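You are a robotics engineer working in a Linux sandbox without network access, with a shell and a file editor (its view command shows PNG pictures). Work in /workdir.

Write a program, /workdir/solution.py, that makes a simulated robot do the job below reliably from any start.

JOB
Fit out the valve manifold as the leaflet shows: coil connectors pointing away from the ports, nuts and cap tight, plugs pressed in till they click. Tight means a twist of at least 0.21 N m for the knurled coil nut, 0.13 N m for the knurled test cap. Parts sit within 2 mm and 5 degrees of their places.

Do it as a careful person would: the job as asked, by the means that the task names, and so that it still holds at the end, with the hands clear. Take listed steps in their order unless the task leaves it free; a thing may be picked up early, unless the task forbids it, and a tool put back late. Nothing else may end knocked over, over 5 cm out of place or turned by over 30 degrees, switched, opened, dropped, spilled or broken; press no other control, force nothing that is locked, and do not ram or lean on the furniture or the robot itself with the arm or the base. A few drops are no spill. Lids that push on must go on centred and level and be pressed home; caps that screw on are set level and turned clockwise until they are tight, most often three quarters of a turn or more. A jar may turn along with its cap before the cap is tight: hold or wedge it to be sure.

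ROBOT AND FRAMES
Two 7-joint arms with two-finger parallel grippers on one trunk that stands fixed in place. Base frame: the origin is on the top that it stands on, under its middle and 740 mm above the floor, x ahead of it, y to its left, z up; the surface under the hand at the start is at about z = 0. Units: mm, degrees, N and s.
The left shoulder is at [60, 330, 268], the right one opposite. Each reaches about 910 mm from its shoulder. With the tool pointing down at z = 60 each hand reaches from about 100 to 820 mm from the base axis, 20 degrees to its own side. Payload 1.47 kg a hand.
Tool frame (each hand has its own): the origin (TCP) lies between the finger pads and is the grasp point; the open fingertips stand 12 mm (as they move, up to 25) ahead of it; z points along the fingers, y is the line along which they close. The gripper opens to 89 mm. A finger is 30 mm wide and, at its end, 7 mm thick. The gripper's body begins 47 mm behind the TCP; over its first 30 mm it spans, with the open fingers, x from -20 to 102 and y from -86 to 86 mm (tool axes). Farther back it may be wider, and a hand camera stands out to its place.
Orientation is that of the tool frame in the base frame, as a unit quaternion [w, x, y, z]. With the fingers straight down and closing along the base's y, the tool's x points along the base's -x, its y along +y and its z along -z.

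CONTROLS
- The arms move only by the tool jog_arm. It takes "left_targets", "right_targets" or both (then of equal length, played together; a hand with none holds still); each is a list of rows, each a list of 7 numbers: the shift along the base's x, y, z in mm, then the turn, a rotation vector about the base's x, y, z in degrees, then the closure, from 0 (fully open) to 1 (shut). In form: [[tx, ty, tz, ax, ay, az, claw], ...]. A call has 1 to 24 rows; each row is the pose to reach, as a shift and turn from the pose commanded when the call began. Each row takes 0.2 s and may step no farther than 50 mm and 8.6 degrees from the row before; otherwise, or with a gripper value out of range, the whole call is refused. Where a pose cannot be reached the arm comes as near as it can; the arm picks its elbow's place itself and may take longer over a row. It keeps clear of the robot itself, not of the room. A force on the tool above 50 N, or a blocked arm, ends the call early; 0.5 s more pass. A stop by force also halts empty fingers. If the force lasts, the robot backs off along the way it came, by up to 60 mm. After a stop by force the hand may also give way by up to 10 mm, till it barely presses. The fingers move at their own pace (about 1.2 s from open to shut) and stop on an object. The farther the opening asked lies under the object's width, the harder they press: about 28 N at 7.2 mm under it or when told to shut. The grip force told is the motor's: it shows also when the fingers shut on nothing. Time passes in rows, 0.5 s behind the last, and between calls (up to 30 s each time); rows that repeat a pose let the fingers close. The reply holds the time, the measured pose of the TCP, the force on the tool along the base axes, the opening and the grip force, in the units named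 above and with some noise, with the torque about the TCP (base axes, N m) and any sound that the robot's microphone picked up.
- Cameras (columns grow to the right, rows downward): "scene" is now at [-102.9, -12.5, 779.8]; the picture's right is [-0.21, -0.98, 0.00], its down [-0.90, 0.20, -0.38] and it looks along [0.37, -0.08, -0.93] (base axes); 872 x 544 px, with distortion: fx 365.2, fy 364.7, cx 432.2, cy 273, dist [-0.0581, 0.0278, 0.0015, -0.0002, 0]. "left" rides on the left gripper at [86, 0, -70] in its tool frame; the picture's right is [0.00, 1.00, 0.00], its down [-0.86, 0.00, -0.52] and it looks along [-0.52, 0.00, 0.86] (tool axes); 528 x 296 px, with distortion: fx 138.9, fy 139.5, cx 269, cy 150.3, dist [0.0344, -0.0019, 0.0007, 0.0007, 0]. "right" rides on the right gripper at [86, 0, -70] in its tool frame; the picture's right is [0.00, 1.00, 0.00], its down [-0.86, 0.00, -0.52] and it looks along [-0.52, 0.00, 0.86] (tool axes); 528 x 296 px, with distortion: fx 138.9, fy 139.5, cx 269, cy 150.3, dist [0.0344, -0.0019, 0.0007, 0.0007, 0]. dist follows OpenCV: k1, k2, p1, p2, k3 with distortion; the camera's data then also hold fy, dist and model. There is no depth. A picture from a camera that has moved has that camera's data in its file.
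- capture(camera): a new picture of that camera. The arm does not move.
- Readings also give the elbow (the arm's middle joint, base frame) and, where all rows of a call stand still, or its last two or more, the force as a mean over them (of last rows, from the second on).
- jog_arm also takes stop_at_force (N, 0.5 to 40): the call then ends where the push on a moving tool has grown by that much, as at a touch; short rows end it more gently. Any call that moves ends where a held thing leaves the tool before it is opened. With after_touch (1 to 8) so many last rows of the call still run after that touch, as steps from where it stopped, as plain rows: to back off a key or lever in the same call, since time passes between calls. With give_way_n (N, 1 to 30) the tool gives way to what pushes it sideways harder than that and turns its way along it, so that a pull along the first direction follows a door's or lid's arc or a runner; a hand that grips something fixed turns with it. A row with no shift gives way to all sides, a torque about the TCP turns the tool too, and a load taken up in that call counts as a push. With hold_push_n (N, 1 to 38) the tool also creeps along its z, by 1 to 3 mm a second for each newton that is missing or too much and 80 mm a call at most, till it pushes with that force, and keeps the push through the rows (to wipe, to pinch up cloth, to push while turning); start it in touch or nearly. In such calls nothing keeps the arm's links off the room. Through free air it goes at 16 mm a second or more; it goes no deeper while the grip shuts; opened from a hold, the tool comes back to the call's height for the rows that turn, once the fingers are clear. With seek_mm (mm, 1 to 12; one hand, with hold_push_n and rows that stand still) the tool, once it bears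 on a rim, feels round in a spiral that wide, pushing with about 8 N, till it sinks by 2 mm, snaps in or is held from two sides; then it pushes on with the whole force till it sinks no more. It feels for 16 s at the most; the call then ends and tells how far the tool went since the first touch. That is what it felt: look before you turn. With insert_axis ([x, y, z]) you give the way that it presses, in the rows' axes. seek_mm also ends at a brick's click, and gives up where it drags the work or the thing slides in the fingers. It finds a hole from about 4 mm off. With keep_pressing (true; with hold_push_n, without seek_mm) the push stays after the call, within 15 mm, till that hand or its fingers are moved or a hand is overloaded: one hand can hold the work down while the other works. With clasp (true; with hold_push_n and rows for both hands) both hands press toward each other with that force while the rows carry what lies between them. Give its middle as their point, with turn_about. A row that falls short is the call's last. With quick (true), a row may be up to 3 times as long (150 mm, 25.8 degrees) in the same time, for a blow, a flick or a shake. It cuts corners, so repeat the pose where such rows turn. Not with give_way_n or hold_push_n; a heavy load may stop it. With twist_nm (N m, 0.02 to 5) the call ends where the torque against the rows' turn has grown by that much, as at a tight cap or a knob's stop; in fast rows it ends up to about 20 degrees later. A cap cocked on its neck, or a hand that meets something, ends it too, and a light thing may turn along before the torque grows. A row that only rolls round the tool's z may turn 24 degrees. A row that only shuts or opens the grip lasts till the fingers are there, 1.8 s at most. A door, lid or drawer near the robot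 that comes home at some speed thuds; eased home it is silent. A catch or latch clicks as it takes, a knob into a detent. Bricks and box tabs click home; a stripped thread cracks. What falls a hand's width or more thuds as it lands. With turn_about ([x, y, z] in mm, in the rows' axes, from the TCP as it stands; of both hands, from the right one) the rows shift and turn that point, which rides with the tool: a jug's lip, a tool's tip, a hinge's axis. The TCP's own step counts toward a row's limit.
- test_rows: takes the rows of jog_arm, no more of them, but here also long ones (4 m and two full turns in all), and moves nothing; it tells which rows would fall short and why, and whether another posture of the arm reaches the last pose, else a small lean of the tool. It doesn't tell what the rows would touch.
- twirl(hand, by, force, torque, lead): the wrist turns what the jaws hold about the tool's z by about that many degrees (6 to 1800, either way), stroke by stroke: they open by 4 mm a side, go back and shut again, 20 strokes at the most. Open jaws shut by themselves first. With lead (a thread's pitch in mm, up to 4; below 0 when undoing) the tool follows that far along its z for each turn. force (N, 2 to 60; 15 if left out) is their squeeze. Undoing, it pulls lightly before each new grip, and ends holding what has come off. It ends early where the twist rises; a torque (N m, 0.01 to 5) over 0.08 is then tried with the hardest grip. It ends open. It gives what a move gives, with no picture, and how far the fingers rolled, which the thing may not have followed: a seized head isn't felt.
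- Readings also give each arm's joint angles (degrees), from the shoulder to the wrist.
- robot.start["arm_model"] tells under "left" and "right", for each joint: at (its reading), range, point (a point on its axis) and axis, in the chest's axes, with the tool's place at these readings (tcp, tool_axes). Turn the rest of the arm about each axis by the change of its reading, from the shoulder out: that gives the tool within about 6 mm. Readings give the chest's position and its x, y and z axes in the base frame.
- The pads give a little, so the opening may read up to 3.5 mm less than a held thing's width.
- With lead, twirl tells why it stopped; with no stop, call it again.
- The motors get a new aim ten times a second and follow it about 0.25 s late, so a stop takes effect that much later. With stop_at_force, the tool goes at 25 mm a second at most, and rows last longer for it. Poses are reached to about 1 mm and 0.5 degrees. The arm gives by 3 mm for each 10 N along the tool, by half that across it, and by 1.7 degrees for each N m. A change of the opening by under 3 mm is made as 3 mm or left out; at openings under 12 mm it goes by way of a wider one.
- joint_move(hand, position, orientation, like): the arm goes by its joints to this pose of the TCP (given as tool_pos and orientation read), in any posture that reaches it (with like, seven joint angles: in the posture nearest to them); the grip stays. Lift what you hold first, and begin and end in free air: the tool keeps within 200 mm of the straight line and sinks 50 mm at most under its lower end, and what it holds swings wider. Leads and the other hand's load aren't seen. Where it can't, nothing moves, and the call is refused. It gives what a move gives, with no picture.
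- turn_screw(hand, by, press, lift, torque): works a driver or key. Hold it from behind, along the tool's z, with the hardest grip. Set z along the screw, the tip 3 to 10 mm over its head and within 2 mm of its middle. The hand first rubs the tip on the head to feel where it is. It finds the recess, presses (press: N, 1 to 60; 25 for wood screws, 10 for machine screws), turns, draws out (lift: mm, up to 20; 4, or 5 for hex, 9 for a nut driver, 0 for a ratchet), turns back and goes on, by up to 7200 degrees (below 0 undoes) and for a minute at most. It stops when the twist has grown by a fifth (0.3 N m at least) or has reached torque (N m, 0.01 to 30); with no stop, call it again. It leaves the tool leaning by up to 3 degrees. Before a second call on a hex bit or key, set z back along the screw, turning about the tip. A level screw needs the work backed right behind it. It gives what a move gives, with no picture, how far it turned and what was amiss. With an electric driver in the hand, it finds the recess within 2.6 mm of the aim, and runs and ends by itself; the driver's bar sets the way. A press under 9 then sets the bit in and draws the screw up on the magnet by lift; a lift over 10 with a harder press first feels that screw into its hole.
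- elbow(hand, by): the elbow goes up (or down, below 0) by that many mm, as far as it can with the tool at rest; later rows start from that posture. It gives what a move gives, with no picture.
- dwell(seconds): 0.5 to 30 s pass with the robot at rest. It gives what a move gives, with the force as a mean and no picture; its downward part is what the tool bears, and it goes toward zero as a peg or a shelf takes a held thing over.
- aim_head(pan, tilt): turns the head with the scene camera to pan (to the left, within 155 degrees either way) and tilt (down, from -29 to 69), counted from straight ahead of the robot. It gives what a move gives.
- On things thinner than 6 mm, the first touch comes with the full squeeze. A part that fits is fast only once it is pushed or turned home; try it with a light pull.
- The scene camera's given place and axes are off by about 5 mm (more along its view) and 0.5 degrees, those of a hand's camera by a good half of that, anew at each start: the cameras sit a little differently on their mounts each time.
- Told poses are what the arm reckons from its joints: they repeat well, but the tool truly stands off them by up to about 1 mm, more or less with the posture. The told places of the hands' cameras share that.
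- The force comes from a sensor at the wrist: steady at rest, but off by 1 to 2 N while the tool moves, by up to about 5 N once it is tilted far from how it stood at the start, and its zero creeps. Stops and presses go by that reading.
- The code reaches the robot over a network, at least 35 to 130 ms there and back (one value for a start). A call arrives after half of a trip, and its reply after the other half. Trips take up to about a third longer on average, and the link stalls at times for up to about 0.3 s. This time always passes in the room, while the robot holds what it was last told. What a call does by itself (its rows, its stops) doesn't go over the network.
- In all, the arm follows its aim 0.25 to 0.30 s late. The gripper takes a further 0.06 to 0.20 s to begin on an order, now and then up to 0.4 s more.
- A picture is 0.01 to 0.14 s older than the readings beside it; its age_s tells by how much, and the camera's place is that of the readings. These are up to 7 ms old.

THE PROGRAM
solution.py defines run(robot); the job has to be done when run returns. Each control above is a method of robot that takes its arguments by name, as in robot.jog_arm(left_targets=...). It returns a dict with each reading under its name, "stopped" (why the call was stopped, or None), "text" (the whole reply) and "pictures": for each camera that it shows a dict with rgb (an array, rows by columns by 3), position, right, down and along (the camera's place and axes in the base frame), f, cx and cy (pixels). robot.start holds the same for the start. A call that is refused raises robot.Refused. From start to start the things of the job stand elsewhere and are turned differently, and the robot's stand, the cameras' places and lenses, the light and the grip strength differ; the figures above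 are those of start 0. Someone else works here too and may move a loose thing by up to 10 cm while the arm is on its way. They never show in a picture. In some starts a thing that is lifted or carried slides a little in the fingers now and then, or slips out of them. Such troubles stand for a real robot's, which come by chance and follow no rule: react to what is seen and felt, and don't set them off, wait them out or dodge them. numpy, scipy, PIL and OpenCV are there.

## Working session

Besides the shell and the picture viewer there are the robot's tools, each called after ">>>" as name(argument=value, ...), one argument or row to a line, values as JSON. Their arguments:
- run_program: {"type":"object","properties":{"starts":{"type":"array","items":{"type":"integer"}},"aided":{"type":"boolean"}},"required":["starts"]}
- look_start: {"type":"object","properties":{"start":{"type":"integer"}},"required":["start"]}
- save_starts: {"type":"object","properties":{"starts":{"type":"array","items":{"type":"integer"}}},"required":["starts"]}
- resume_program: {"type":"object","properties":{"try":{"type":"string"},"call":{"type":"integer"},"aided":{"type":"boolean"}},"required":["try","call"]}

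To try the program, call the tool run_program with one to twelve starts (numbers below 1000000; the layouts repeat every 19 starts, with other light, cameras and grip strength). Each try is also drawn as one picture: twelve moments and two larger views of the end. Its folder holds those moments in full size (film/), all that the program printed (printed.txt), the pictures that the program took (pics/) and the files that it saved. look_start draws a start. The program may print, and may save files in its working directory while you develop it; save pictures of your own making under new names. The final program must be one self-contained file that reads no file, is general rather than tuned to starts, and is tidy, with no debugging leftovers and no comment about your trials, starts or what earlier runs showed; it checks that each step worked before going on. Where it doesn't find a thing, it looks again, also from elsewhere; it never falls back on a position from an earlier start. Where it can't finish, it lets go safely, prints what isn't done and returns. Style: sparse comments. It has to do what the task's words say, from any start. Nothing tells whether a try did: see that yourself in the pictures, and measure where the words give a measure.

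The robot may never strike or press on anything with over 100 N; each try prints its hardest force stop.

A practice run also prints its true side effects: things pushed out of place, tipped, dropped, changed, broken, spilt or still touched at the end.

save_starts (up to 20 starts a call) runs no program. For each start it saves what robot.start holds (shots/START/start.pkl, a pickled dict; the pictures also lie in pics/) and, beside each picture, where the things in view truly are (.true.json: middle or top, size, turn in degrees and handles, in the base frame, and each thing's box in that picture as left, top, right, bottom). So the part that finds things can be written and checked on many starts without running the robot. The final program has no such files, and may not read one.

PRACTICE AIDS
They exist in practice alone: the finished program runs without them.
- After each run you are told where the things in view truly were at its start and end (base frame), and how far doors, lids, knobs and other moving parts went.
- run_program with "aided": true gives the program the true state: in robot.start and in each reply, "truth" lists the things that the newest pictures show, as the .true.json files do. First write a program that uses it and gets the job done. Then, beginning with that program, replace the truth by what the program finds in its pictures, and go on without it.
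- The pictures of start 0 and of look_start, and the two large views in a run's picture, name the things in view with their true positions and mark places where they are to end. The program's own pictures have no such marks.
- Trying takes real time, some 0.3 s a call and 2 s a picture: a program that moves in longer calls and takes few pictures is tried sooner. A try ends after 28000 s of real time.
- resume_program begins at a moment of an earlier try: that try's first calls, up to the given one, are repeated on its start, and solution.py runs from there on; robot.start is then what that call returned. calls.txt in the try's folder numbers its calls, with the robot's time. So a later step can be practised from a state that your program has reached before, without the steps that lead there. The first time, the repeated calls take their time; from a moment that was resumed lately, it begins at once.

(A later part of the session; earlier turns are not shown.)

```bash
cd /workdir && ls && wc -l src/* && cat build.sh && cat src/a_head.py
```

```text
__pycache__
base0.py
build.sh
cal0.npy
dv.py
ev.sh
fall.py
fitman.py
geo.py
lay.py
lib.py
mont.py
o.sh
pics
runs
rv.py
sh.sh
sheet.py
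shots
show.py
solution.py
src
src_019
src_020
start0
sub.py
t1.py
t10.py
t11.py
t12.py
t13.py
t14.py
t15.py
t16.py
t17.py
t18.py
t19.py
t2.py
t20.py
t21.py
t22.py
t23.py
t24.py
t25.py
t26.py
t3.py
t4.py
t5.py
t6.py
t7.py
t8.py
t9.py
tv.py
v
x1.py
x2.py
x3.py
x4.py
x5.py
   67 src/a_head.py
  514 src/b_vision.py
  179 src/c_arm.py
  377 src/d_bench.py
   66 src/dev.py
  250 src/e_job.py
 1453 total
#!/bin/bash
# usage: build.sh final | dev [extra.py]
cd /workdir
if [ "$1" = final ]; then cat src/[a-e]_*.py > solution.py; else cat src/[a-e]_*.py $2 src/dev.py $3 > solution.py; fi
cat src/[a-e]_*.py > lib.py
python -m py_compile solution.py && wc -l solution.py
"""Fits out the valve manifold: coils, coil nuts, test cap and port plugs, in the leaflet's order.

Lengths are in mm, angles in degrees, forces in N. A hand pose is (x, y, z, swing, tilt): swing is
the tool's yaw counted from the line out of the arm's own base, tilt its lean about the closing axis.
"""
from dataclasses import dataclass, field, replace
from functools import lru_cache

import cv2
import numpy as np
from scipy.ndimage import map_coordinates
from scipy.optimize import least_squares
from scipy.spatial.transform import Rotation

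DOWN = np.diag([-1.0, 1.0, -1.0])
TRAVEL_Z = 175.0
LANE = (320.0, 400.0)
SWING = (40.0, 320.0)


class Failure(Exception):
    """The job cannot go on."""


class Mishap(Exception):
    """A step did not work and can be tried again."""


def wrap(angle, period=360.0):
    return (angle + period / 2) % period - period / 2


def heading(angle):
    angle = np.radians(angle)
    return np.stack([np.cos(angle), np.sin(angle)], -1)


def bearing(vector):
    return np.degrees(np.arctan2(vector[..., 1], vector[..., 0]))


def norm(vectors):
    return np.linalg.norm(vectors, axis=-1)


def spin(yaw):
    c, s = heading(yaw)
    return np.array([[c, -s, 0.0], [s, c, 0.0], [0.0, 0.0, 1.0]])


def tipped(angle, axis='y'):
    return Rotation.from_euler(axis, angle, degrees=True).as_matrix()


def tool_axes(yaw, tilt):
    angles = np.stack(np.broadcast_arrays(yaw, tilt), -1)
    return Rotation.from_euler('ZY', angles, degrees=True).as_matrix() @ DOWN


def raised(pose, height):
    return pose + np.array([0, 0, height, 0, 0])


def fingertip(width):
    """How far the fingertips stand ahead of the TCP at this opening."""
    return np.sqrt(55.0 ** 2 - (width / 2 - 8.9) ** 2) - 30.0
```

```bash
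cd /workdir && cat src/b_vision.py
```

```text
@dataclass(frozen=True)
class Solid:
    """An upright prism with a rounded-rectangle section: centre, half sides, corner radius, heights."""
    x: float
    y: float
    a: float
    b: float
    radius: float
    low: float
    high: float

    def vertices(self):
        around = heading(np.arange(7.5, 360, 15))
        ring = np.sign(around) * [self.a, self.b] + 1.006 * self.radius * around + [self.x, self.y]
        return np.vstack([np.c_[ring, np.full(len(ring), z)] for z in (self.low, self.high)])

    def distance(self, points):
        out = np.abs(points[..., :2] - [self.x, self.y]) - [self.a, self.b]
        side = norm(np.maximum(out, 0)) + np.minimum(out.max(-1), 0) - self.radius
        return np.maximum(side, np.maximum(points[..., 2] - self.high, self.low - points[..., 2]))


def cylinder(radius, low, high, x=0.0, y=0.0):
    return Solid(x, y, 0, 0, radius, low, high)


STEMS = [(26.0, y) for y in (62.0, 0.0, -62.0)]
PORTS = [(-32.0, y) for y in (74.0, 39.0, -39.0, -74.0)]
TEST_POINT = (-32.0, 0.0)
DECK = 34.5
SHAPES = {
    'coil': [Solid(0, 0, 9, 9, 10, 0, 44), Solid(22.5, 0, 4, 13, 0.5, 10, 37)],
    'nut': [cylinder(14, 0, 16)],
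    'cap': [cylinder(11, 0, 19)],
    'plug': [cylinder(8, 0, 9), cylinder(11.5, 9, 11), cylinder(7.5, 11, 23)],
    'manifold': [Solid(0, 0, 70, 115, 0, 0, 3), Solid(0, 0, 53, 93, 2, 3, DECK), cylinder(7, DECK, 63, *TEST_POINT),
                 *(cylinder(6.5, DECK, 97, *stem) for stem in STEMS)],
    'leaflet': [Solid(50, y, 50, 70, 0, z, z + 102) for y in (-140, 0, 140) for z in (0, 102, 204)],
    'column': [cylinder(78, 0, 12), Solid(-70, 0, 22, 25, 0, 0, 70), *(cylinder(52, z, z + 100) for z in (0, 100, 200))],
    'shoulder': [cylinder(125, 200, 420)],
    'mast': [cylinder(49, 0, 48), cylinder(42, 48, 90), Solid(-5, 0, 76, 26, 0, 84, 112), cylinder(42, 65, 120, -88),
             *(cylinder(30, z, z + 80, 0.3 * (70 - z)) for z in range(110, 600, 80))],
}
# The ways in which a fallen part can rest, each with the lead in score that it needs over standing upright.
FALLEN = {
    'coil': [(tipped(-90), 0.01), (tipped(90, 'x'), 0.01), (tipped(-90, 'x'), 0.01), (tipped(180), 0.03)],
    'nut': [(tipped(90), 0.0), (tipped(180), 0.02)],
    'cap': [(tipped(90), 0.025), (tipped(180), 0.02)],
    'plug': [(tipped(108), 0.005), (tipped(69), 0.02), (tipped(180), 0.025)],
}
LEAFLET_INK = [(-195, -58, 25, 107), (-40, 90, 35, 85), (-30, 65, 85, 118), (102, 192, 168, 200), (-35, 195, 280, 298),
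               (-190, -110, 190, 240)]
PINS = Solid(32, 0, 6, 9, 0, 17, 32)
KINDS = {'grey': ('nut', 'coil'), 'green': ('coil',), 'yellow': ('plug', 'cap'), 'red': ('plug',), 'blue': ('plug',)}


@dataclass(eq=False)
class Thing:
    kind: str
    origin: np.ndarray
    axes: np.ndarray = field(default_factory=lambda: np.eye(3))
    colour: str = 'grey'
    score: float = 0.0
    grain: float = 9.0

    @property
    def height(self):
        return SHAPES[self.kind][-1 if self.kind == 'plug' else 0].high

    @property
    def centre(self):
        return self.to_world([0, 0, self.height / 2])

    @property
    def yaw(self):
        return bearing(self.axes[:, 0])

    @property
    def upright(self):
        return self.axes[2, 2] > 0.98

    @property
    def round(self):
        """True if it looks the same however it is turned on the table."""
        return self.kind != 'coil' and abs(self.axes[2, 2]) > 0.98

    @property
    def lowest(self):
        return np.vstack(self.hulls())[:, 2].min()

    def lies_like(self, other):
        alike = (self.axes * other.axes).sum(0) > 0.97
        return self.kind == other.kind and (alike.all() if self.kind == 'coil' else alike[2])

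    def to_world(self, points):
        return self.origin + np.asarray(points) @ self.axes.T

    def to_own(self, points):
        return (points - self.origin) @ self.axes

    def placed(self, origin, axes):
        """A copy of a thing that is given in the frame with this origin and these axes."""
        return Thing(self.kind, origin + axes @ self.origin, axes @ self.axes, self.colour)

    def relative(self, origin, axes):
        return self.placed(-origin @ axes, axes.T)

    def moved(self, twist):
        """A copy shifted by twist[:3] and turned about its middle by the rotation vector twist[3:]."""
        turn, centre = Rotation.from_rotvec(twist[3:], degrees=True).as_matrix(), self.centre
        return Thing(self.kind, centre + twist[:3] + turn @ (self.origin - centre), turn @ self.axes, self.colour)

    def spun(self, yaw):
        return self.moved(np.r_[0, 0, 0, 0, 0, yaw])

    def hulls(self):
        return [self.to_world(solid.vertices()) for solid in SHAPES[self.kind]]

    def distance(self, points):
        own = self.to_own(points)
        return np.min([solid.distance(own) for solid in SHAPES[self.kind] + [PINS] * (self.kind == 'coil')], 0)


class View:
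    """A picture with its camera; pixels behind known obstacles are marked as blocked."""

    def __init__(self, picture, error=np.zeros(6), screens=()):
        self.picture, self.error = picture, error
        self.origin, self.axes = self.camera(error)
        rgb = picture['rgb'].astype(np.float32) + 1
        self.rgb = rgb / np.median(rgb[:len(rgb) * 2 // 3].reshape(-1, 3), 0).astype(np.float32)
        self.shade = self.rgb.min(2)
        self.blocked = np.zeros(rgb.shape[:2], np.uint8)
        for vertices in screens:
            ahead = vertices[(vertices - self.origin) @ self.axes[:, 2] > 5]
            if len(ahead) > 2:
                cv2.fillConvexPoly(self.blocked, cv2.convexHull(self.project(ahead).round().astype(np.int32)), 1)
        self.blocked = cv2.dilate(self.blocked, np.ones((3, 3), np.uint8))

    def camera(self, error):
        axes = np.c_[self.picture['right'], self.picture['down'], self.picture['along']]
        return self.picture['position'] + axes @ error[:3], axes @ Rotation.from_rotvec(error[3:], degrees=True).as_matrix()

    def project(self, points, error=None):
        origin, axes = (self.origin, self.axes) if error is None else self.camera(self.error + error)
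        local = (points - origin) @ axes
        depth = np.maximum(local[..., 2], 1.0)
        x, y = local[..., 0] / depth, local[..., 1] / depth
        k1, k2, p1, p2, k3 = self.picture['dist']
        r = np.minimum(x * x + y * y, 6.0)
        gain = 1 + r * (k1 + r * (k2 + r * k3))
        u = x * gain + np.clip(2 * p1 * x * y + p2 * (r + 2 * x * x), -0.1, 0.1)
        v = y * gain + np.clip(p1 * (r + 2 * y * y) + 2 * p2 * x * y, -0.1, 0.1)
        pixels = np.stack([self.picture['f'] * u + self.picture['cx'], self.picture['fy'] * v + self.picture['cy']], -1)
        return np.clip(pixels, -5000, 5000)

    def grain(self, point):
        """Millimetres to the pixel at this point."""
        return max((point - self.origin) @ self.axes[:, 2], 0.6 * norm(point - self.origin)) / self.picture['f']

    def covers(self, points):
        return norm(points[..., :2] - self.origin[:2]) < 1.5 * self.origin[2]

    def open_at(self, pixels):
        u, v = np.moveaxis(pixels.round().astype(int), -1, 0)
        rows, columns = self.blocked.shape
        inside = (u > 1) & (v > 1) & (u < columns - 2) & (v < rows - 2)
        return inside & (self.blocked[np.clip(v, 0, rows - 1), np.clip(u, 0, columns - 1)] == 0)

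    def warp(self, points):
        pixels = self.project(points).astype(np.float32)
        return cv2.remap(self.rgb, pixels, None, cv2.INTER_LINEAR, borderMode=cv2.BORDER_REPLICATE), self.open_at(pixels)

    def edges(self, pixels, normals, signs, reach):
        """The strongest step along each normal: brighter outside for sign 1, darker for -1, either for 0."""
        steps = np.arange(-reach - 0.6, reach + 0.61, 0.2)
        line = pixels[:, None] + steps[:, None] * normals[:, None]
        profile = map_coordinates(self.shade, [line[..., 1], line[..., 0]], order=3, mode='nearest')
        rise = (profile[:, 6:] - profile[:, :-6]) / np.maximum(profile.max(1, keepdims=True), 0.3)
        rise = np.where(signs[:, None] == 0, np.abs(rise), rise * signs[:, None])
        best = rise.argmax(1)
        good = (rise.max(1) > 0.08) & (best > 0) & (best < rise.shape[1] - 1) & self.open_at(pixels)
        return pixels + steps[3:-3][best, None] * normals, good


def circle(x, y, z, radius, count):
    around = np.c_[heading(np.arange(count) * 360 / count), np.zeros(count)]
    return np.array([x, y, z]) + radius * around, around


def mark_normals(view, points, outward):
    """Picture normals of level edges, given by their points and outward directions."""
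    pixels = view.project(points)
    along = view.project(points + 0.1 * np.cross([0, 0, 1.0], outward)) - pixels
    normals = along[:, ::-1] * [1, -1] / np.maximum(norm(along), 1e-9)[:, None]
    return normals * np.sign(((view.project(points + 0.1 * outward) - pixels) * normals).sum(1))[:, None]


def outline(view, thing):
    """Points of the thing on its visible edges, with their picture normals and signs."""
    rims = []
    for vertices in thing.hulls():
        pixels = view.project(vertices).astype(np.float32)
        order = cv2.convexHull(pixels, returnPoints=False)[:, 0]
        rims.append((vertices[order], pixels[order]))
    points, normals = [], []
    for vertices, pixels in rims:
        sides = np.roll(pixels, -1, 0) - pixels
        run = np.r_[0, np.cumsum(np.maximum(norm(sides), 1e-6))]
        marks = (np.arange(48) + 0.5) * run[-1] / 48
        index = np.searchsorted(run, marks) - 1
        share = ((marks - run[index]) / np.diff(run)[index])[:, None]
        spots = pixels[index] + share * sides[index]
        free = [all(cv2.pointPolygonTest(other, tuple(spot), True) < -0.4 for _, other in rims if other is not pixels)
                for spot in spots.tolist()]
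        points.append((vertices[index] * (1 - share) + np.roll(vertices, -1, 0)[index] * share)[free])
        normals.append((sides[index][:, ::-1] * [1, -1] / np.diff(run)[index, None])[free])
    signs = [np.ones(sum(map(len, points)))]
    if thing.kind == 'coil' and thing.axes[2, 2] > 0.9:
        for radius, sign in ((11.7, -1), (7.2, 1)):
            ring, outward = circle(0, 0, 44, radius, 16)
            points.append(thing.to_world(ring))
            normals.append(mark_normals(view, points[-1], outward @ thing.axes.T))
            signs.append(np.full(16, sign))
    return np.vstack(points), np.vstack(normals), np.concatenate(signs)


def fit(view, thing, reaches=(5.0, 3.0, 1.5)):
    """Slides the thing over the table until its outline lies on the edges in the picture."""
    moves = np.eye(6)[[0, 1] if thing.round else [0, 1, 5]]
    for reach in reaches:
        points, normals, signs = outline(view, thing)
        found, good = view.edges(view.project(points), normals, signs, max(reach / view.grain(thing.centre), 1.3))
        own = thing.to_own(points)

        def misfit(amounts):
            gaps = ((view.project(thing.moved(amounts @ moves).to_world(own)) - found) * normals).sum(1)
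            return np.r_[gaps[good], 0.02 * amounts]

        thing = thing.moved(least_squares(misfit, np.zeros(len(moves)), loss='cauchy', f_scale=max(reach / 4, 0.4),
                                          max_nfev=8).x @ moves)
    return thing


def colour_name(tint):
    red, green, blue = tint / max(tint)
    leads = {'red': red - green - 0.3, 'yellow': min(red, green) - blue - 0.2,
             'blue': blue - max(red, green) - 0.16, 'green': green - max(red, blue) - 0.08}
    return next((name for name, lead in leads.items() if lead > 0), 'grey')


def faces(view, thing):
    """The thing's faces in painting order, each with a label: 1 side, 2 end, 3 ring or floor, 4 bore, 5 pins."""
    eye, layers = thing.to_own(view.origin), []
    for solid in sorted(SHAPES[thing.kind], key=lambda solid: -solid.distance(eye)):
        vertices = solid.vertices()
        layers.append((vertices, 1))
        if not solid.low < eye[2] < solid.high:
            layers.append((np.split(vertices, 2)[int(eye[2] > solid.high)], 2))
    if thing.kind == 'coil':
        if max(-eye[2], eye[2] - 44) > 0.2 * norm(eye):
            z = 44.0 * (eye[2] > 0)
            layers += [(circle(0, 0, z, 11.7, 20)[0], 3), (circle(0, 0, z, 7.2, 16)[0], 4)]
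        layers.insert(len(layers) * int(eye[0] > 27), (Solid(32, 0, 5, 4, 0, 20, 31).vertices(), 5))
    elif thing.kind in ('nut', 'cap') and -eye[2] > 0.15 * norm(eye):
        floor = circle(0, 0, 11, 6.7, 16)[0]
        floor += (eye - floor) * 11 / (11 - eye[2])
        layers += [(circle(0, 0, 0, 6.7, 16)[0], 4), (floor / np.maximum(norm(floor) / 6, 1)[:, None], 3)]
    return [(thing.to_world(points), label) for points, label in layers]


def appraise(view, thing):
    """How much of the picture around the thing a flat-shaded drawing of it explains, and the thing's tint."""
    centre = thing.centre
    ray = (centre - view.origin) / norm(centre - view.origin)
    across = np.cross(ray, view.axes[:, 1])
    frame = np.array([across, np.cross(ray, across)]) / norm(across)
    step = 1.25 if thing.kind == 'coil' else 0.6
    offsets = np.stack(np.meshgrid(*[np.arange(-40, 41)] * 2), -1)
    rgb, seen = view.warp(centre + step * offsets @ frame)

    def paint(layers):
        canvas = np.zeros((243, 243), np.uint8)
        for vertices, label in layers:
            rays = vertices - view.origin
            flat = (rays * (norm(centre - view.origin) / (rays @ ray))[:, None]) @ frame.T * 3 / step + 121
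            cv2.fillConvexPoly(canvas, cv2.convexHull((16 * flat).round().astype(np.int32)), label, shift=4)
        return canvas

    def soft(mask, blur):
        return cv2.GaussianBlur(cv2.resize(mask.astype(np.float32), (81, 81), interpolation=cv2.INTER_AREA), (0, 0), blur)

    labels, blur = paint(faces(view, thing)), 0.65 * view.grain(centre) / step
    regions = [soft(labels == label, blur) for label in range(1, 6)]
    table = 1 - sum(regions)
    footprint = paint([(vertices * [1, 1, 0] + [0, 0, thing.origin[2] * thing.upright], 1) for vertices in thing.hulls()])
    body = table < 0.5
    window = seen & (norm(offsets) < 40) & (cv2.distanceTransform((~body).astype(np.uint8), cv2.DIST_L2, 3) < 13)
    if (body & window).sum() < 0.6 * body.sum() or (~body & window).sum() < 250:
        return 0.0, np.ones(3)
    sideways = frame @ np.cross(thing.axes[:, 2], ray)
    streaks = [regions[0] * wave(pitch * offsets @ sideways / (norm(sideways) + 1e-6))
               for wave in (np.sin, np.cos) for pitch in (0.15, 0.3) if thing.kind != 'coil']
    basis = np.stack([table, *regions, table * soft(footprint, 6), table * offsets[..., 0] / 40,
                      table * offsets[..., 1] / 40, *streaks], -1)[window]
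    stiffness = np.diag([0.01] * 9 + [5] * len(streaks))
    colours = np.linalg.solve(basis.T @ basis + stiffness, basis.T @ rgb[window])
    error = np.abs(rgb[window] - basis @ colours).sum() / np.abs(rgb[window] - np.median(rgb[window & ~body], 0)).sum()
    areas = basis[:, 1:3].sum(0)
    tint = areas @ colours[1:3] / areas.sum() / np.maximum(colours[0], 0.05)
    end, ring, bore = colours[2:5].sum(1)
    belied = regions[3].sum() > 1 and (ring < 1.3 * end if thing.kind == 'coil' else bore > 0.8 * end)
    return (1 - error - belied * (0.2 if thing.upright else 0.1)) * (tint.min() < 0.85), np.maximum(tint, 0.01)


def rate(view, thing, earlier=None):
    """The thing with its colour and its score in this picture, and in an earlier one if that is given."""
    score, tint = appraise(view, thing)
    if earlier:
        score = (score + appraise(earlier, fit(earlier, thing, (2.5, 1.5)))[0]) / 2
    return replace(thing, colour=colour_name(tint), score=float(score), grain=view.grain(thing.centre))


def resting(kind, axes, view, spot):
    """A thing of this kind lying on the table, its middle seen where the spot is."""
    thing = Thing(kind, np.zeros(3), axes)
    lift = thing.centre[2] - thing.lowest
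    ray = spot - view.origin
    return thing.moved(np.r_[view.origin + ray * (lift - view.origin[2]) / ray[2] - thing.centre, 0, 0, 0])


def under_ring(view, coil):
    """The coil moved so that its bright top ring lies on the best such ring nearby."""
    offsets = np.stack(np.meshgrid(*[np.arange(-44.0, 45)] * 2), -1)
    shade = view.warp(coil.centre + [0, 0, 22] + offsets @ np.eye(2, 3))[0].min(2)
    radius = norm(offsets[24:-24, 24:-24])
    ring, bore, body = (cv2.filter2D(shade, -1, (mask / mask.sum()).astype(np.float32))
                        for mask in (abs(radius - 9.5) < 2, radius < 5, abs(radius - 16) < 2))
    contrast = (2 * ring - bore - body - np.maximum(bore, body)) - 9 * (norm(offsets) > 26)
    return coil.moved(np.r_[offsets.reshape(-1, 2)[contrast.argmax()], 0, 0, 0, 0])


def best_turn(view, thing, earlier):
    """The thing turned and slid on the table to where it best explains the pictures."""
    if thing.kind == 'coil' and abs(thing.axes[2, 2]) > 0.98:
        starts = list(map(under_ring(view, thing).spun, range(0, 360, 18)))
    else:
        starts = [fit(view, thing.spun(yaw), (6.0,)) for yaw in range(0, 1 if thing.round else 360, 24)]
    starts = sorted(starts, key=lambda start: -rate(view, start).score)[:4]
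    return max((rate(view, fit(view, start), earlier) for start in starts), key=lambda guess: guess.score)


def identify(view, spot, kinds, upset, earlier=None):
    """The part that best explains the spot; the kinds in upset may also lie on a side or on their heads."""
    guesses = []
    for kind in kinds:
        first = rate(view, resting(kind, np.eye(3), view, spot))
        if first.score > 0.15 and kind in KINDS[first.colour]:
            for axes, lead in [(np.eye(3), 0.0)] + FALLEN[kind] * (kind in upset):
                guess = best_turn(view, resting(kind, axes, view, spot), earlier)
                guesses.append(replace(guess, score=guess.score - lead))
    return max((thing for thing in guesses if thing.kind in KINDS[thing.colour]), key=lambda thing: thing.score, default=None)


def table_grid(z, step):
    return np.stack([*np.meshgrid(np.arange(-110, 570, step), np.arange(-800, 800, step), indexing='ij')], -1) \
        @ np.eye(2, 3) + [0, 0, z]


def blobs(view):
    """Spots that are darker than the table around them, each with the kinds that its size allows."""
    grid = table_grid(10, 2.5)
    rgb, seen = view.warp(grid)
    seen &= view.covers(grid)
    coarse = np.clip(rgb[::3, ::3] * 120, 1, 255).astype(np.uint8)
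    coarse[~seen[::3, ::3]] = np.median(coarse[seen[::3, ::3]], 0) if seen.sum() > 99 else 120
    table = cv2.resize(cv2.medianBlur(coarse, 25), rgb.shape[1::-1]) / 120
    dark = (np.clip((0.9 - (rgb / table).min(2)) / 0.18, 0, 1) * seen).astype(np.float32)
    spots = []
    for sigma, window, kinds in ((3.2, 9, ('nut', 'cap', 'plug')), (7.5, 19, ('coil',))):
        if 'coil' in kinds:
            dark = cv2.morphologyEx(dark, cv2.MORPH_CLOSE, np.ones((5, 5), np.uint8))
        depth = cv2.GaussianBlur(dark, (0, 0), sigma) - cv2.GaussianBlur(dark, (0, 0), 2.5 * sigma)
        peaks = (depth > 0.27) & (depth == cv2.dilate(depth, np.ones((window, window), np.uint8)))
        spots += [(spot, kinds) for spot in grid[peaks]]
    return spots


def find_parts(view, upset=()):
    found = [identify(view, spot, kinds, upset) for spot, kinds in blobs(view)]
    parts = []
    for thing in sorted((thing for thing in found if thing and thing.score > 0.5), key=lambda thing: -thing.score):
        if all(other.distance(thing.centre) > 4 and thing.distance(other.centre) > 4 for other in parts):
            parts.append(thing)
    return parts


def find_manifold(view, yaws):
    """Rough pose of the manifold from its dark ports and the dark mat under it, with a score."""
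    step, maps = 2.5, []
    for z in (3, DECK):
        rgb, seen = view.warp(table_grid(z, step))
        maps.append((np.clip((0.6 - rgb.max(2)) / 0.25, 0, 1) * seen).astype(np.float32))
    offsets = step * np.stack(np.meshgrid(*[np.arange(-62, 63)] * 2, indexing='ij'), -1)
    best = (-1.0, None)
    for yaw in yaws:
        own = offsets @ spin(yaw)[:2, :2]
        mat, deck = (np.abs(own) - [70, 115]).max(-1), (np.abs(own) - [55, 95]).max(-1)
        port = np.min([norm(own - port) for port in PORTS], 0)
        masks = (((mat < -2) & (deck > 2), (mat > 3) & (mat < 16)), (port < 7, (port > 11) & (deck < -3)))
        score = sum(cv2.filter2D(dark, -1, (on / on.sum() - off / off.sum()).astype(np.float32))
                    for dark, (on, off) in zip(maps, masks))
        if score.max() > best[0]:
            where = np.unravel_index(score.argmax(), score.shape)
            best = (score.max(), Thing('manifold', table_grid(0, step)[where], spin(yaw)))
    best[1].score = float(best[0])
    return best[1]


def find_leaflet(view):
    """Pose of the leaning leaflet from the large dark pictures printed on it, with a score."""
    sheet = np.stack(np.meshgrid(np.arange(-900, 901, 6.0), np.arange(6, 300, 6.0)), -1) @ np.eye(3)[1:]
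    across, up = np.moveaxis(sheet[:, 115:186, 1:], -1, 0)
    paper = np.ones(across.shape, np.float32)
    for right, left, low, high in LEAFLET_INK:
        paper[(across > right) & (across < left) & (up > low) & (up < high)] = 0
    best = Thing('leaflet', np.zeros(3), score=-1.0)
    for yaw in range(-15, 16, 3):
        axes = Rotation.from_euler('ZY', [yaw, 27], degrees=True).as_matrix()
        for x in range(360, 680, 6):
            rgb, seen = view.warp([x, 0, 0] + sheet @ axes.T)
            match = cv2.matchTemplate(np.where(seen, np.minimum(rgb.min(2), 0.8), 0.7), paper, cv2.TM_CCOEFF_NORMED)[0]
            if match.max() > best.score:
                best = Thing('leaflet', [x, 0, 0] + axes[:, 1] * (6 * match.argmax() - 690), axes, score=match.max())
    return best


def manifold_marks():
    """Level edges of the manifold: points, outward directions and signs."""
    marks = [(*circle(*port, DECK, 9, 20), 1) for port in PORTS]
    marks += [(*circle(*stem, 97, 5, 12), 0) for stem in STEMS] + [(*circle(*TEST_POINT, 62.7, 5, 12), 0)]
    for half, z, sign in (((54.5, 94.5), DECK, -1), ((70, 115), 3, 1)):
        for outward in np.array([(1, 0), (-1, 0), (0, 1), (0, -1)]):
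            along = np.linspace(-0.85, 0.85, 16)[:, None] * np.abs(outward[::-1])
            marks.append((np.c_[(outward + along) * half, np.full(16, z)], np.tile([*outward, 0], (16, 1)), sign))
    return (np.vstack([m[0] for m in marks]), np.vstack([m[1] for m in marks]),
            np.concatenate([np.full(len(m[0]), m[2]) for m in marks]))


def fit_manifold(views, manifold, reach=3, calibrate=False):
    """Fits the manifold's pose, and if asked the camera's mounting error, to the pictures."""
    points, outward, signs = manifold_marks()
    values = np.r_[np.zeros(7), manifold.origin[:2], manifold.yaw]
    stiffness = np.r_[0.3, 0.3, 0.2, 2, 2, 2, 3] * (1 if calibrate else 1000)

    def placed(values):
        return Thing('manifold', np.r_[values[7:9], 0], spin(values[9]))

    for reach in (*range(reach, 1, -1), 1.5, 1.5):
        thing, matches = placed(values), []
        world = thing.to_world(points)
        for view in views:
            rays = thing.to_own(view.origin) - points
            at_deck = points + rays * ((DECK - points[:, 2]) / rays[:, 2])[:, None]
            hidden = (points[:, 2] < 10) & ((np.abs(at_deck[:, :2]) - [55, 95]).max(1) < 3)
            normals = mark_normals(view, world, outward @ thing.axes.T)
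            found, good = view.edges(view.project(world, values[:6]), normals, signs, reach)
            matches.append((view, good & ~hidden, found, normals))

        def misfit(values):
            world = placed(values).to_world(points)
            gaps = [(((view.project(world, values[:6]) - found) * normals).sum(1) + values[6] * signs)[good]
                    for view, good, found, normals in matches]
            return np.concatenate([*gaps, np.repeat(values[:7] * stiffness / 4, 16)])

        result = least_squares(misfit, values, loss='cauchy', f_scale=reach / 5, max_nfev=12)
        values = result.x
    manifold = placed(values)
    manifold.score = float((np.abs(result.fun[:-112]) < 0.5).sum() / len(views))
    return manifold, values[:6]


def hand_solids(width):
    """Corner points of the hand's convex pieces in the tool frame."""
    def block(*levels):
        return np.array([(x, y, z) for xs, ys, z in levels for x in xs for y in ys], float)

    half, tip, knuckle = width / 2, fingertip(width), 60 + 0.3 * width
    pieces = [block(((-20, 37), (-51, 51), -47), ((-20, 37), (-51, 51), -75)),
              block(((-60, 45), (-51, 51), -75), ((-60, 45), (-51, 51), -150)),
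              block(((72, 110), (-20, 20), -62), ((40, 110), (-20, 20), -100))]
    for side in (-1, 1):
        def span(inner, outer):
            return side * inner, side * outer
        pieces += [block(((-15, 15), span(half, half + 7), tip), ((-15, 15), span(half, half + 8), tip - 40)),
                   block(((-10, 10), span(half, half + 13), tip - 9), ((-13, 13), span(half, half + 17), tip - 45)),
                   block(((-16, 16), span(half, half + 19), tip - 42), ((-18, 18), span(half, knuckle), -45),
                         ((-18, 18), span(half, knuckle), -65))]
    return pieces


@lru_cache
def hand_points(width):
    """Points all over the hand and the wrist in the tool frame."""
    clouds = [circle(0, 0, z, 55, 16)[0] for z in range(-300, -150, 30)]
    for index, piece in enumerate(hand_solids(width)):
        levels = piece.reshape(-1, 2, 2, 3)
        counts = (np.ptp(piece, axis=0)[[2, 0, 1]] / (14 if index < 3 else 6)).astype(int) + 2
        grid = np.indices(counts).reshape(3, -1).T / (counts - 1)
        skin = grid[(grid % 1 == 0).any(1)] * (np.array(levels.shape[:3]) - 1)
        clouds.append(np.stack([map_coordinates(levels[..., i], skin.T, order=1) for i in range(3)], -1))
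    return np.vstack(clouds)
```

```bash
cd /workdir && cat src/c_arm.py src/dev.py
```

```text
class Arm:
    def __init__(self, robot, side):
        self.robot, self.side = robot, side
        self.sign = 1 if side == 'left' else -1
        self.state = robot.start
        self.model = robot.start['arm_model'][side]
        self.shoulder = np.add(robot.start['chest position'], self.model['point'][0])
        self.base = self.shoulder[:2]
        self.opening = self.width
        self.camera_error = np.zeros(6)
        self.parked = False
        self.heard = ''
        self.held = None

    def read(self, name):
        return np.array(self.state[f'{self.side}_{name}'], float)

    @property
    def position(self):
        return self.read('tool_pos')

    @property
    def axes(self):
        return Rotation.from_quat(np.roll(self.read('orientation'), -1)).as_matrix()

    @property
    def width(self):
        return float(self.read('width'))

    @property
    def force(self):
        mean = self.state.get(f'{self.side}_mean force')
        return self.read('ft_force') if mean is None else np.array(mean, float)

    @property
    def pose(self):
        yaw, tilt, _ = Rotation.from_matrix(self.axes @ DOWN).as_euler('ZYX', degrees=True)
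        rough = 180 + self.sign * self.read('joint angles')[6]
        swing = rough + wrap(yaw - bearing(self.position[:2] - self.base) - rough)
        return np.r_[self.position, swing, tilt]

    @property
    def load(self):
        return self.held.placed(self.position, self.axes)

    @property
    def claw(self):
        return float(np.clip(1 - (self.opening - 1) / 87.8, 0, 1))

    def yaw(self, poses):
        return poses[..., 3] + bearing(poses[..., :2] - self.base)

    def frame(self, pose):
        return pose[:3], tool_axes(self.yaw(pose), pose[4])

    def poses(self, positions, yaws, tilt):
        swings = (yaws - bearing(positions[..., :2] - self.base)) % 360
        return np.concatenate([positions, np.stack(np.broadcast_arrays(swings, tilt), -1)], -1)

    def span(self, poses):
        """Distance from the shoulder to the wrist."""
        along = tool_axes(self.yaw(poses), poses[:, 4])[:, :, 2]
        back = self.shoulder - poses[:, :3] + 247 * along
        ahead = (back * along).sum(1)
        return np.hypot(ahead, np.maximum(norm(back - ahead[:, None] * along) - 76, 0))

    def hulls(self):
        return [self.position + piece @ self.axes.T for piece in hand_solids(self.width)]

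    def call(self, name, **arguments):
        self.state = getattr(self.robot, name)(**arguments)
        self.heard += str(self.state.get('heard') or '')
        self.parked = False
        return self.state['stopped']

    def jog(self, rows, **options):
        return self.call('jog_arm', **{f'{self.side}_targets': np.asarray(rows, float).tolist()}, **options)

    def shift(self, offset, step=45.0, **options):
        """Moves by an offset from the commanded pose and settles."""
        count = int(np.clip(np.ceil(norm(offset) / step), 1, 22))
        shares = np.minimum(np.arange(1, count + 3) / count, 1)
        return self.jog([[*(share * np.asarray(offset)), 0, 0, 0, self.claw] for share in shares], **options)

    def turn(self, angle, pivot=None, step=23.5, **options):
        """Turns about the upright line through the TCP, or through the pivot, once the fingers are set."""
        if pivot is not None:
            step, options['turn_about'] = min(step, 8.2), [*(pivot[:2] - self.position[:2]), 0]
        angles = np.linspace(0, angle, int(np.ceil(abs(angle) / step)) + 1)
        return self.jog([[0, 0, 0, 0, 0, turn, self.claw] for turn in [*angles, angle]], **options)

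    def grip(self, opening, offset=None):
        """Sets the fingers, after a small shift if one is given."""
        rows = [] if offset is None else [[*offset, 0, 0, 0, self.claw]] * 2
        if opening != self.opening:
            self.opening = opening
            self.jog(rows + [[*(np.zeros(3) if offset is None else offset), 0, 0, 0, self.claw]])

    def sample(self, waypoints, step=44.0):
        """Poses along the waypoints, no more than one row apart."""
        poses, last = [], self.pose
        for pose in np.asarray(waypoints, float):
            if poses and np.allclose(pose, last):
                continue
            fine = last + np.linspace(0, 1, 21)[:, None] * (pose - last)
            turn = 20 * np.abs(np.diff(np.unwrap(self.yaw(fine), period=360))).max()
            count = int(max(norm(pose[:3] - last[:3]) / step, np.hypot(turn, pose[4] - last[4]) / 7.6)) + 1
            poses += [last + (pose - last) * (i + 1) / count for i in range(count)]
            last = pose
        return np.array(poses)

    def rows(self, poses, position, axes):
        turns = Rotation.from_matrix(tool_axes(self.yaw(poses), poses[:, 4]) @ axes.T).as_rotvec(degrees=True)
        for i in range(1, len(turns)):
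            other = turns[i] * (1 - 360 / max(norm(turns[i]), 1e-6))
            if norm(other - turns[i - 1]) < norm(turns[i] - turns[i - 1]):
                turns[i] = other
        return np.c_[poses[:, :3] - position, turns, np.full(len(poses), self.claw)]

    def follow(self, waypoints, step=44.0, **options):
        """Runs through the waypoints; True if the hand got to the last one."""
        poses = self.sample(waypoints, step)
        poses = np.vstack([poses, poses[-1]])
        position, axes = self.position, self.axes
        for part in np.array_split(poses, np.ceil(len(poses) / 22)):
            if self.jog(self.rows(part, position, axes), **options) or norm(self.position - part[-1, :3]) > 8:
                return False
            position, axes = self.frame(part[-1])
        error = self.pose - poses[-1]
        return norm(error[:3]) < 3 and norm(error[3:]) < 3

    def can_follow(self, waypoints):
        poses = self.sample(waypoints)
        keep = np.unique(np.linspace(0, len(poses) - 1, 24).round().astype(int))
        rows = self.rows(poses, self.position, self.axes)[keep]
        try:
            return 'fall short' not in self.robot.test_rows(**{f'{self.side}_targets': rows.tolist()})['text']
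        except self.robot.Refused:
            return False

    def route(self, goal):
        """Waypoints up, along the lane between the bases and the leaflet, and down to the goal."""
        start, goal = self.pose, np.asarray(goal, float)
        height = max(TRAVEL_Z, min(start[2], goal[2]))
        over_start, over_goal = start.copy(), goal.copy()
        over_start[2], over_goal[2] = start[2] if start[2] > height - 15 else height, max(goal[2], height)
        if norm(goal[:2] - start[:2]) < 130 and norm(goal[3:] - start[3:]) < 25:
            return [over_start, over_goal, goal]
        first, last = (np.r_[pose[:4], np.clip(pose[4], -30, 28)] for pose in (over_start, over_goal))
        lane = [np.r_[np.clip(pose[0], *LANE), pose[1:]] for pose in (first, last)]
        return [over_start, first, *lane, last, over_goal, goal]

    def rise(self):
        if self.position[2] < TRAVEL_Z - 5:
            self.shift([0, 0, TRAVEL_Z - self.position[2]])

    def travel(self, goal):
        """Goes to the goal, with a second go if the arm falls short on the way."""
        return self.follow(self.route(goal)) or (not self.state['stopped'] and self.follow(self.route(goal)))

    def straighten(self):
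        """Brings the elbow back above the line from the base to the hand."""
        joints = self.read('joint angles')
        if self.read('elbow')[2] < 480 or abs(joints[4]) > 25:
            pose = self.pose
            like = [-self.sign * bearing(pose[:2] - self.base), -10, 0, 120, 0, 70, self.sign * (pose[3] - 180)]
            try:
                self.call('joint_move', hand=self.side, position=self.position.tolist(),
                          orientation=self.read('orientation').tolist(), like=[float(q) for q in like])
            except self.robot.Refused:
                pass

    def park(self):
        if not self.parked:
            self.travel([LANE[0], self.base[1] + 310 * self.sign, 250, 180, 0])
            self.straighten()
            self.parked = True


# ---------------------------------------------------------------- development harness
import builtins, pickle, time, traceback, zlib
np.set_printoptions(suppress=True, precision=1, linewidth=220)
_out = open('out.txt', 'w')
def log(*a): builtins.print(*a, file=_out, flush=True)
def print(*a):
    log('>>', *a)
    if str(a[0]).startswith(('MISHAP', 'Stopped', 'NOT')): builtins.print(*a)
class Spy:
    def __init__(s, robot):
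        s._r = robot; s.start = robot.start; s.Refused = robot.Refused; s.last = dict(robot.start); s.pics = []; s.n = 0; s.t0 = time.time()
    def __getattr__(s, name):
        def f(**k):
            t = time.time(); s.n += 1
            try: r = getattr(s._r, name)(**k)
            except s.Refused as e:
                log('#%d' % s.n, name, 'REFUSED', e); raise
            if name == 'capture':
                s.pics.append({**{a: b for a, b in s.last.items() if a not in ('pictures', 'arm_model', 'text', 'truth')}, **r, 'n': s.n})
                log('#%d' % s.n, 'capture', k['camera'], 'pic', len(s.pics) - 1)
                if 'truth' in r and k['camera'] != 'scene':
                    P = np.array(s.last[k['camera'] + '_tool_pos'])
                    for t in r['truth']:
                        if norm(P[:2] - t['centre'][:2]) < 30 and 'manifold' not in t['name']: log('   truth', t['name'], t['centre'], 'rel', t['centre'] - P, 'yaw', t['yaw'], 'tilt', t['tilt'], t['foot_top_z'])
            elif name == 'aim_head':
                log('#%d' % s.n, 'head', k)
            elif name == 'test_rows':
                log('#%d' % s.n, 'test', list(k)[0][0], r['text'].replace(' hand would fall short', '').replace('the arm would ', '').replace(' mm and 0.0 degrees', '')[:260])
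            else:
                s.last = r
                h = k.get('hand') or ('left' if 'left_targets' in k else 'right')
                q = r[h + '_orientation']; R = Rotation.from_quat(np.roll(q, -1)).as_matrix()
                e = Rotation.from_matrix(R @ DOWN).as_euler('ZYX', degrees=True)
                log('#%d' % s.n, name[:3], h[0], 't%.0f' % r['clock'], r[h + '_tool_pos'], 'yaw %.1f tilt %.1f' % tuple(e[:2]), 'F', r.get(h + '_mean force') or r[h + '_ft_force'], 'Mz', r[h + '_moment'][2], 'w', r[h + '_width'],
                    'q', np.round(r[h + '_joint angles']).astype(int).tolist(), {a: b for a, b in k.items() if 'targets' not in a and a not in ('hand', 'position', 'orientation', 'like', 'turn_about')} or '', r.get('heard') or '', (r['stopped'] or '')[:100], r.get('fingers rolled', ''))
            return r
        return f
    def dump(s):
        open('log.pkz', 'wb').write(zlib.compress(pickle.dumps(s.pics), 1)); log('real time %.0f' % (time.time() - s.t0))
def posture(t): return 'up=%s yaw %.0f' % (np.round(t.axes[2], 2), bearing(t.axes[:, 1]) - 90)
def hook(cls, name, before=None, after=None):
    old = getattr(cls, name)
    def f(*a, **k):
        if before: before(*a, **k)
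        r = old(*a, **k)
        if after: after(r, *a, **k)
        return r
    setattr(cls, name, f)
hook(Fitter, 'grasp', lambda s, m: print('move', m.part.kind, m.part.colour, m.arm.side, round(m.cost, 2), m.pick, m.place, m.stroke, m.home, '' if m.part.upright else posture(m.part)))
hook(Fitter, 'examine', after=lambda p, s, a, e: print('hover', p.kind, p.colour, '%.2f' % p.score, p.centre, posture(p), p.centre - e.centre))
hook(Bench, 'track_manifold', after=lambda r, s, a: print('track', s.manifold.score, s.manifold.origin, '%.1f' % s.manifold.yaw))
hook(Bench, 'calibrate', after=lambda r, s, a: print('calib', r.score, r.origin, '%.1f' % r.yaw, a.camera_error))
hook(Bench, 'note', after=lambda r, s, v: log('   loose', ' '.join('%s%s%s(%d,%d)%.2f' % (p.colour[:4], p.kind[:2], '' if p.upright else '~', *p.centre[:2], p.score) for p in s.loose)))
for _n in ('slide', 'press', 'start_thread'):
    hook(Fitter, _n, lambda s, a, g, *r: print('touch', a.position - g[:3]), lambda r, s, a, g, *x: print('in', a.position - g[:3], a.heard))
hook(Fitter, 'tighten', after=lambda r, s, a, g, *x: print('tight', a.position - g[:3]))
def _init(s, *a): Exception.__init__(s, *a); print('MISHAP', *a)
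Mishap.__init__ = _init
_run = run
def run(robot):
    spy = Spy(robot)
    try: _run(spy)
    except Exception:
        log(traceback.format_exc()); builtins.print(traceback.format_exc()[-300:])
    spy.dump()
```

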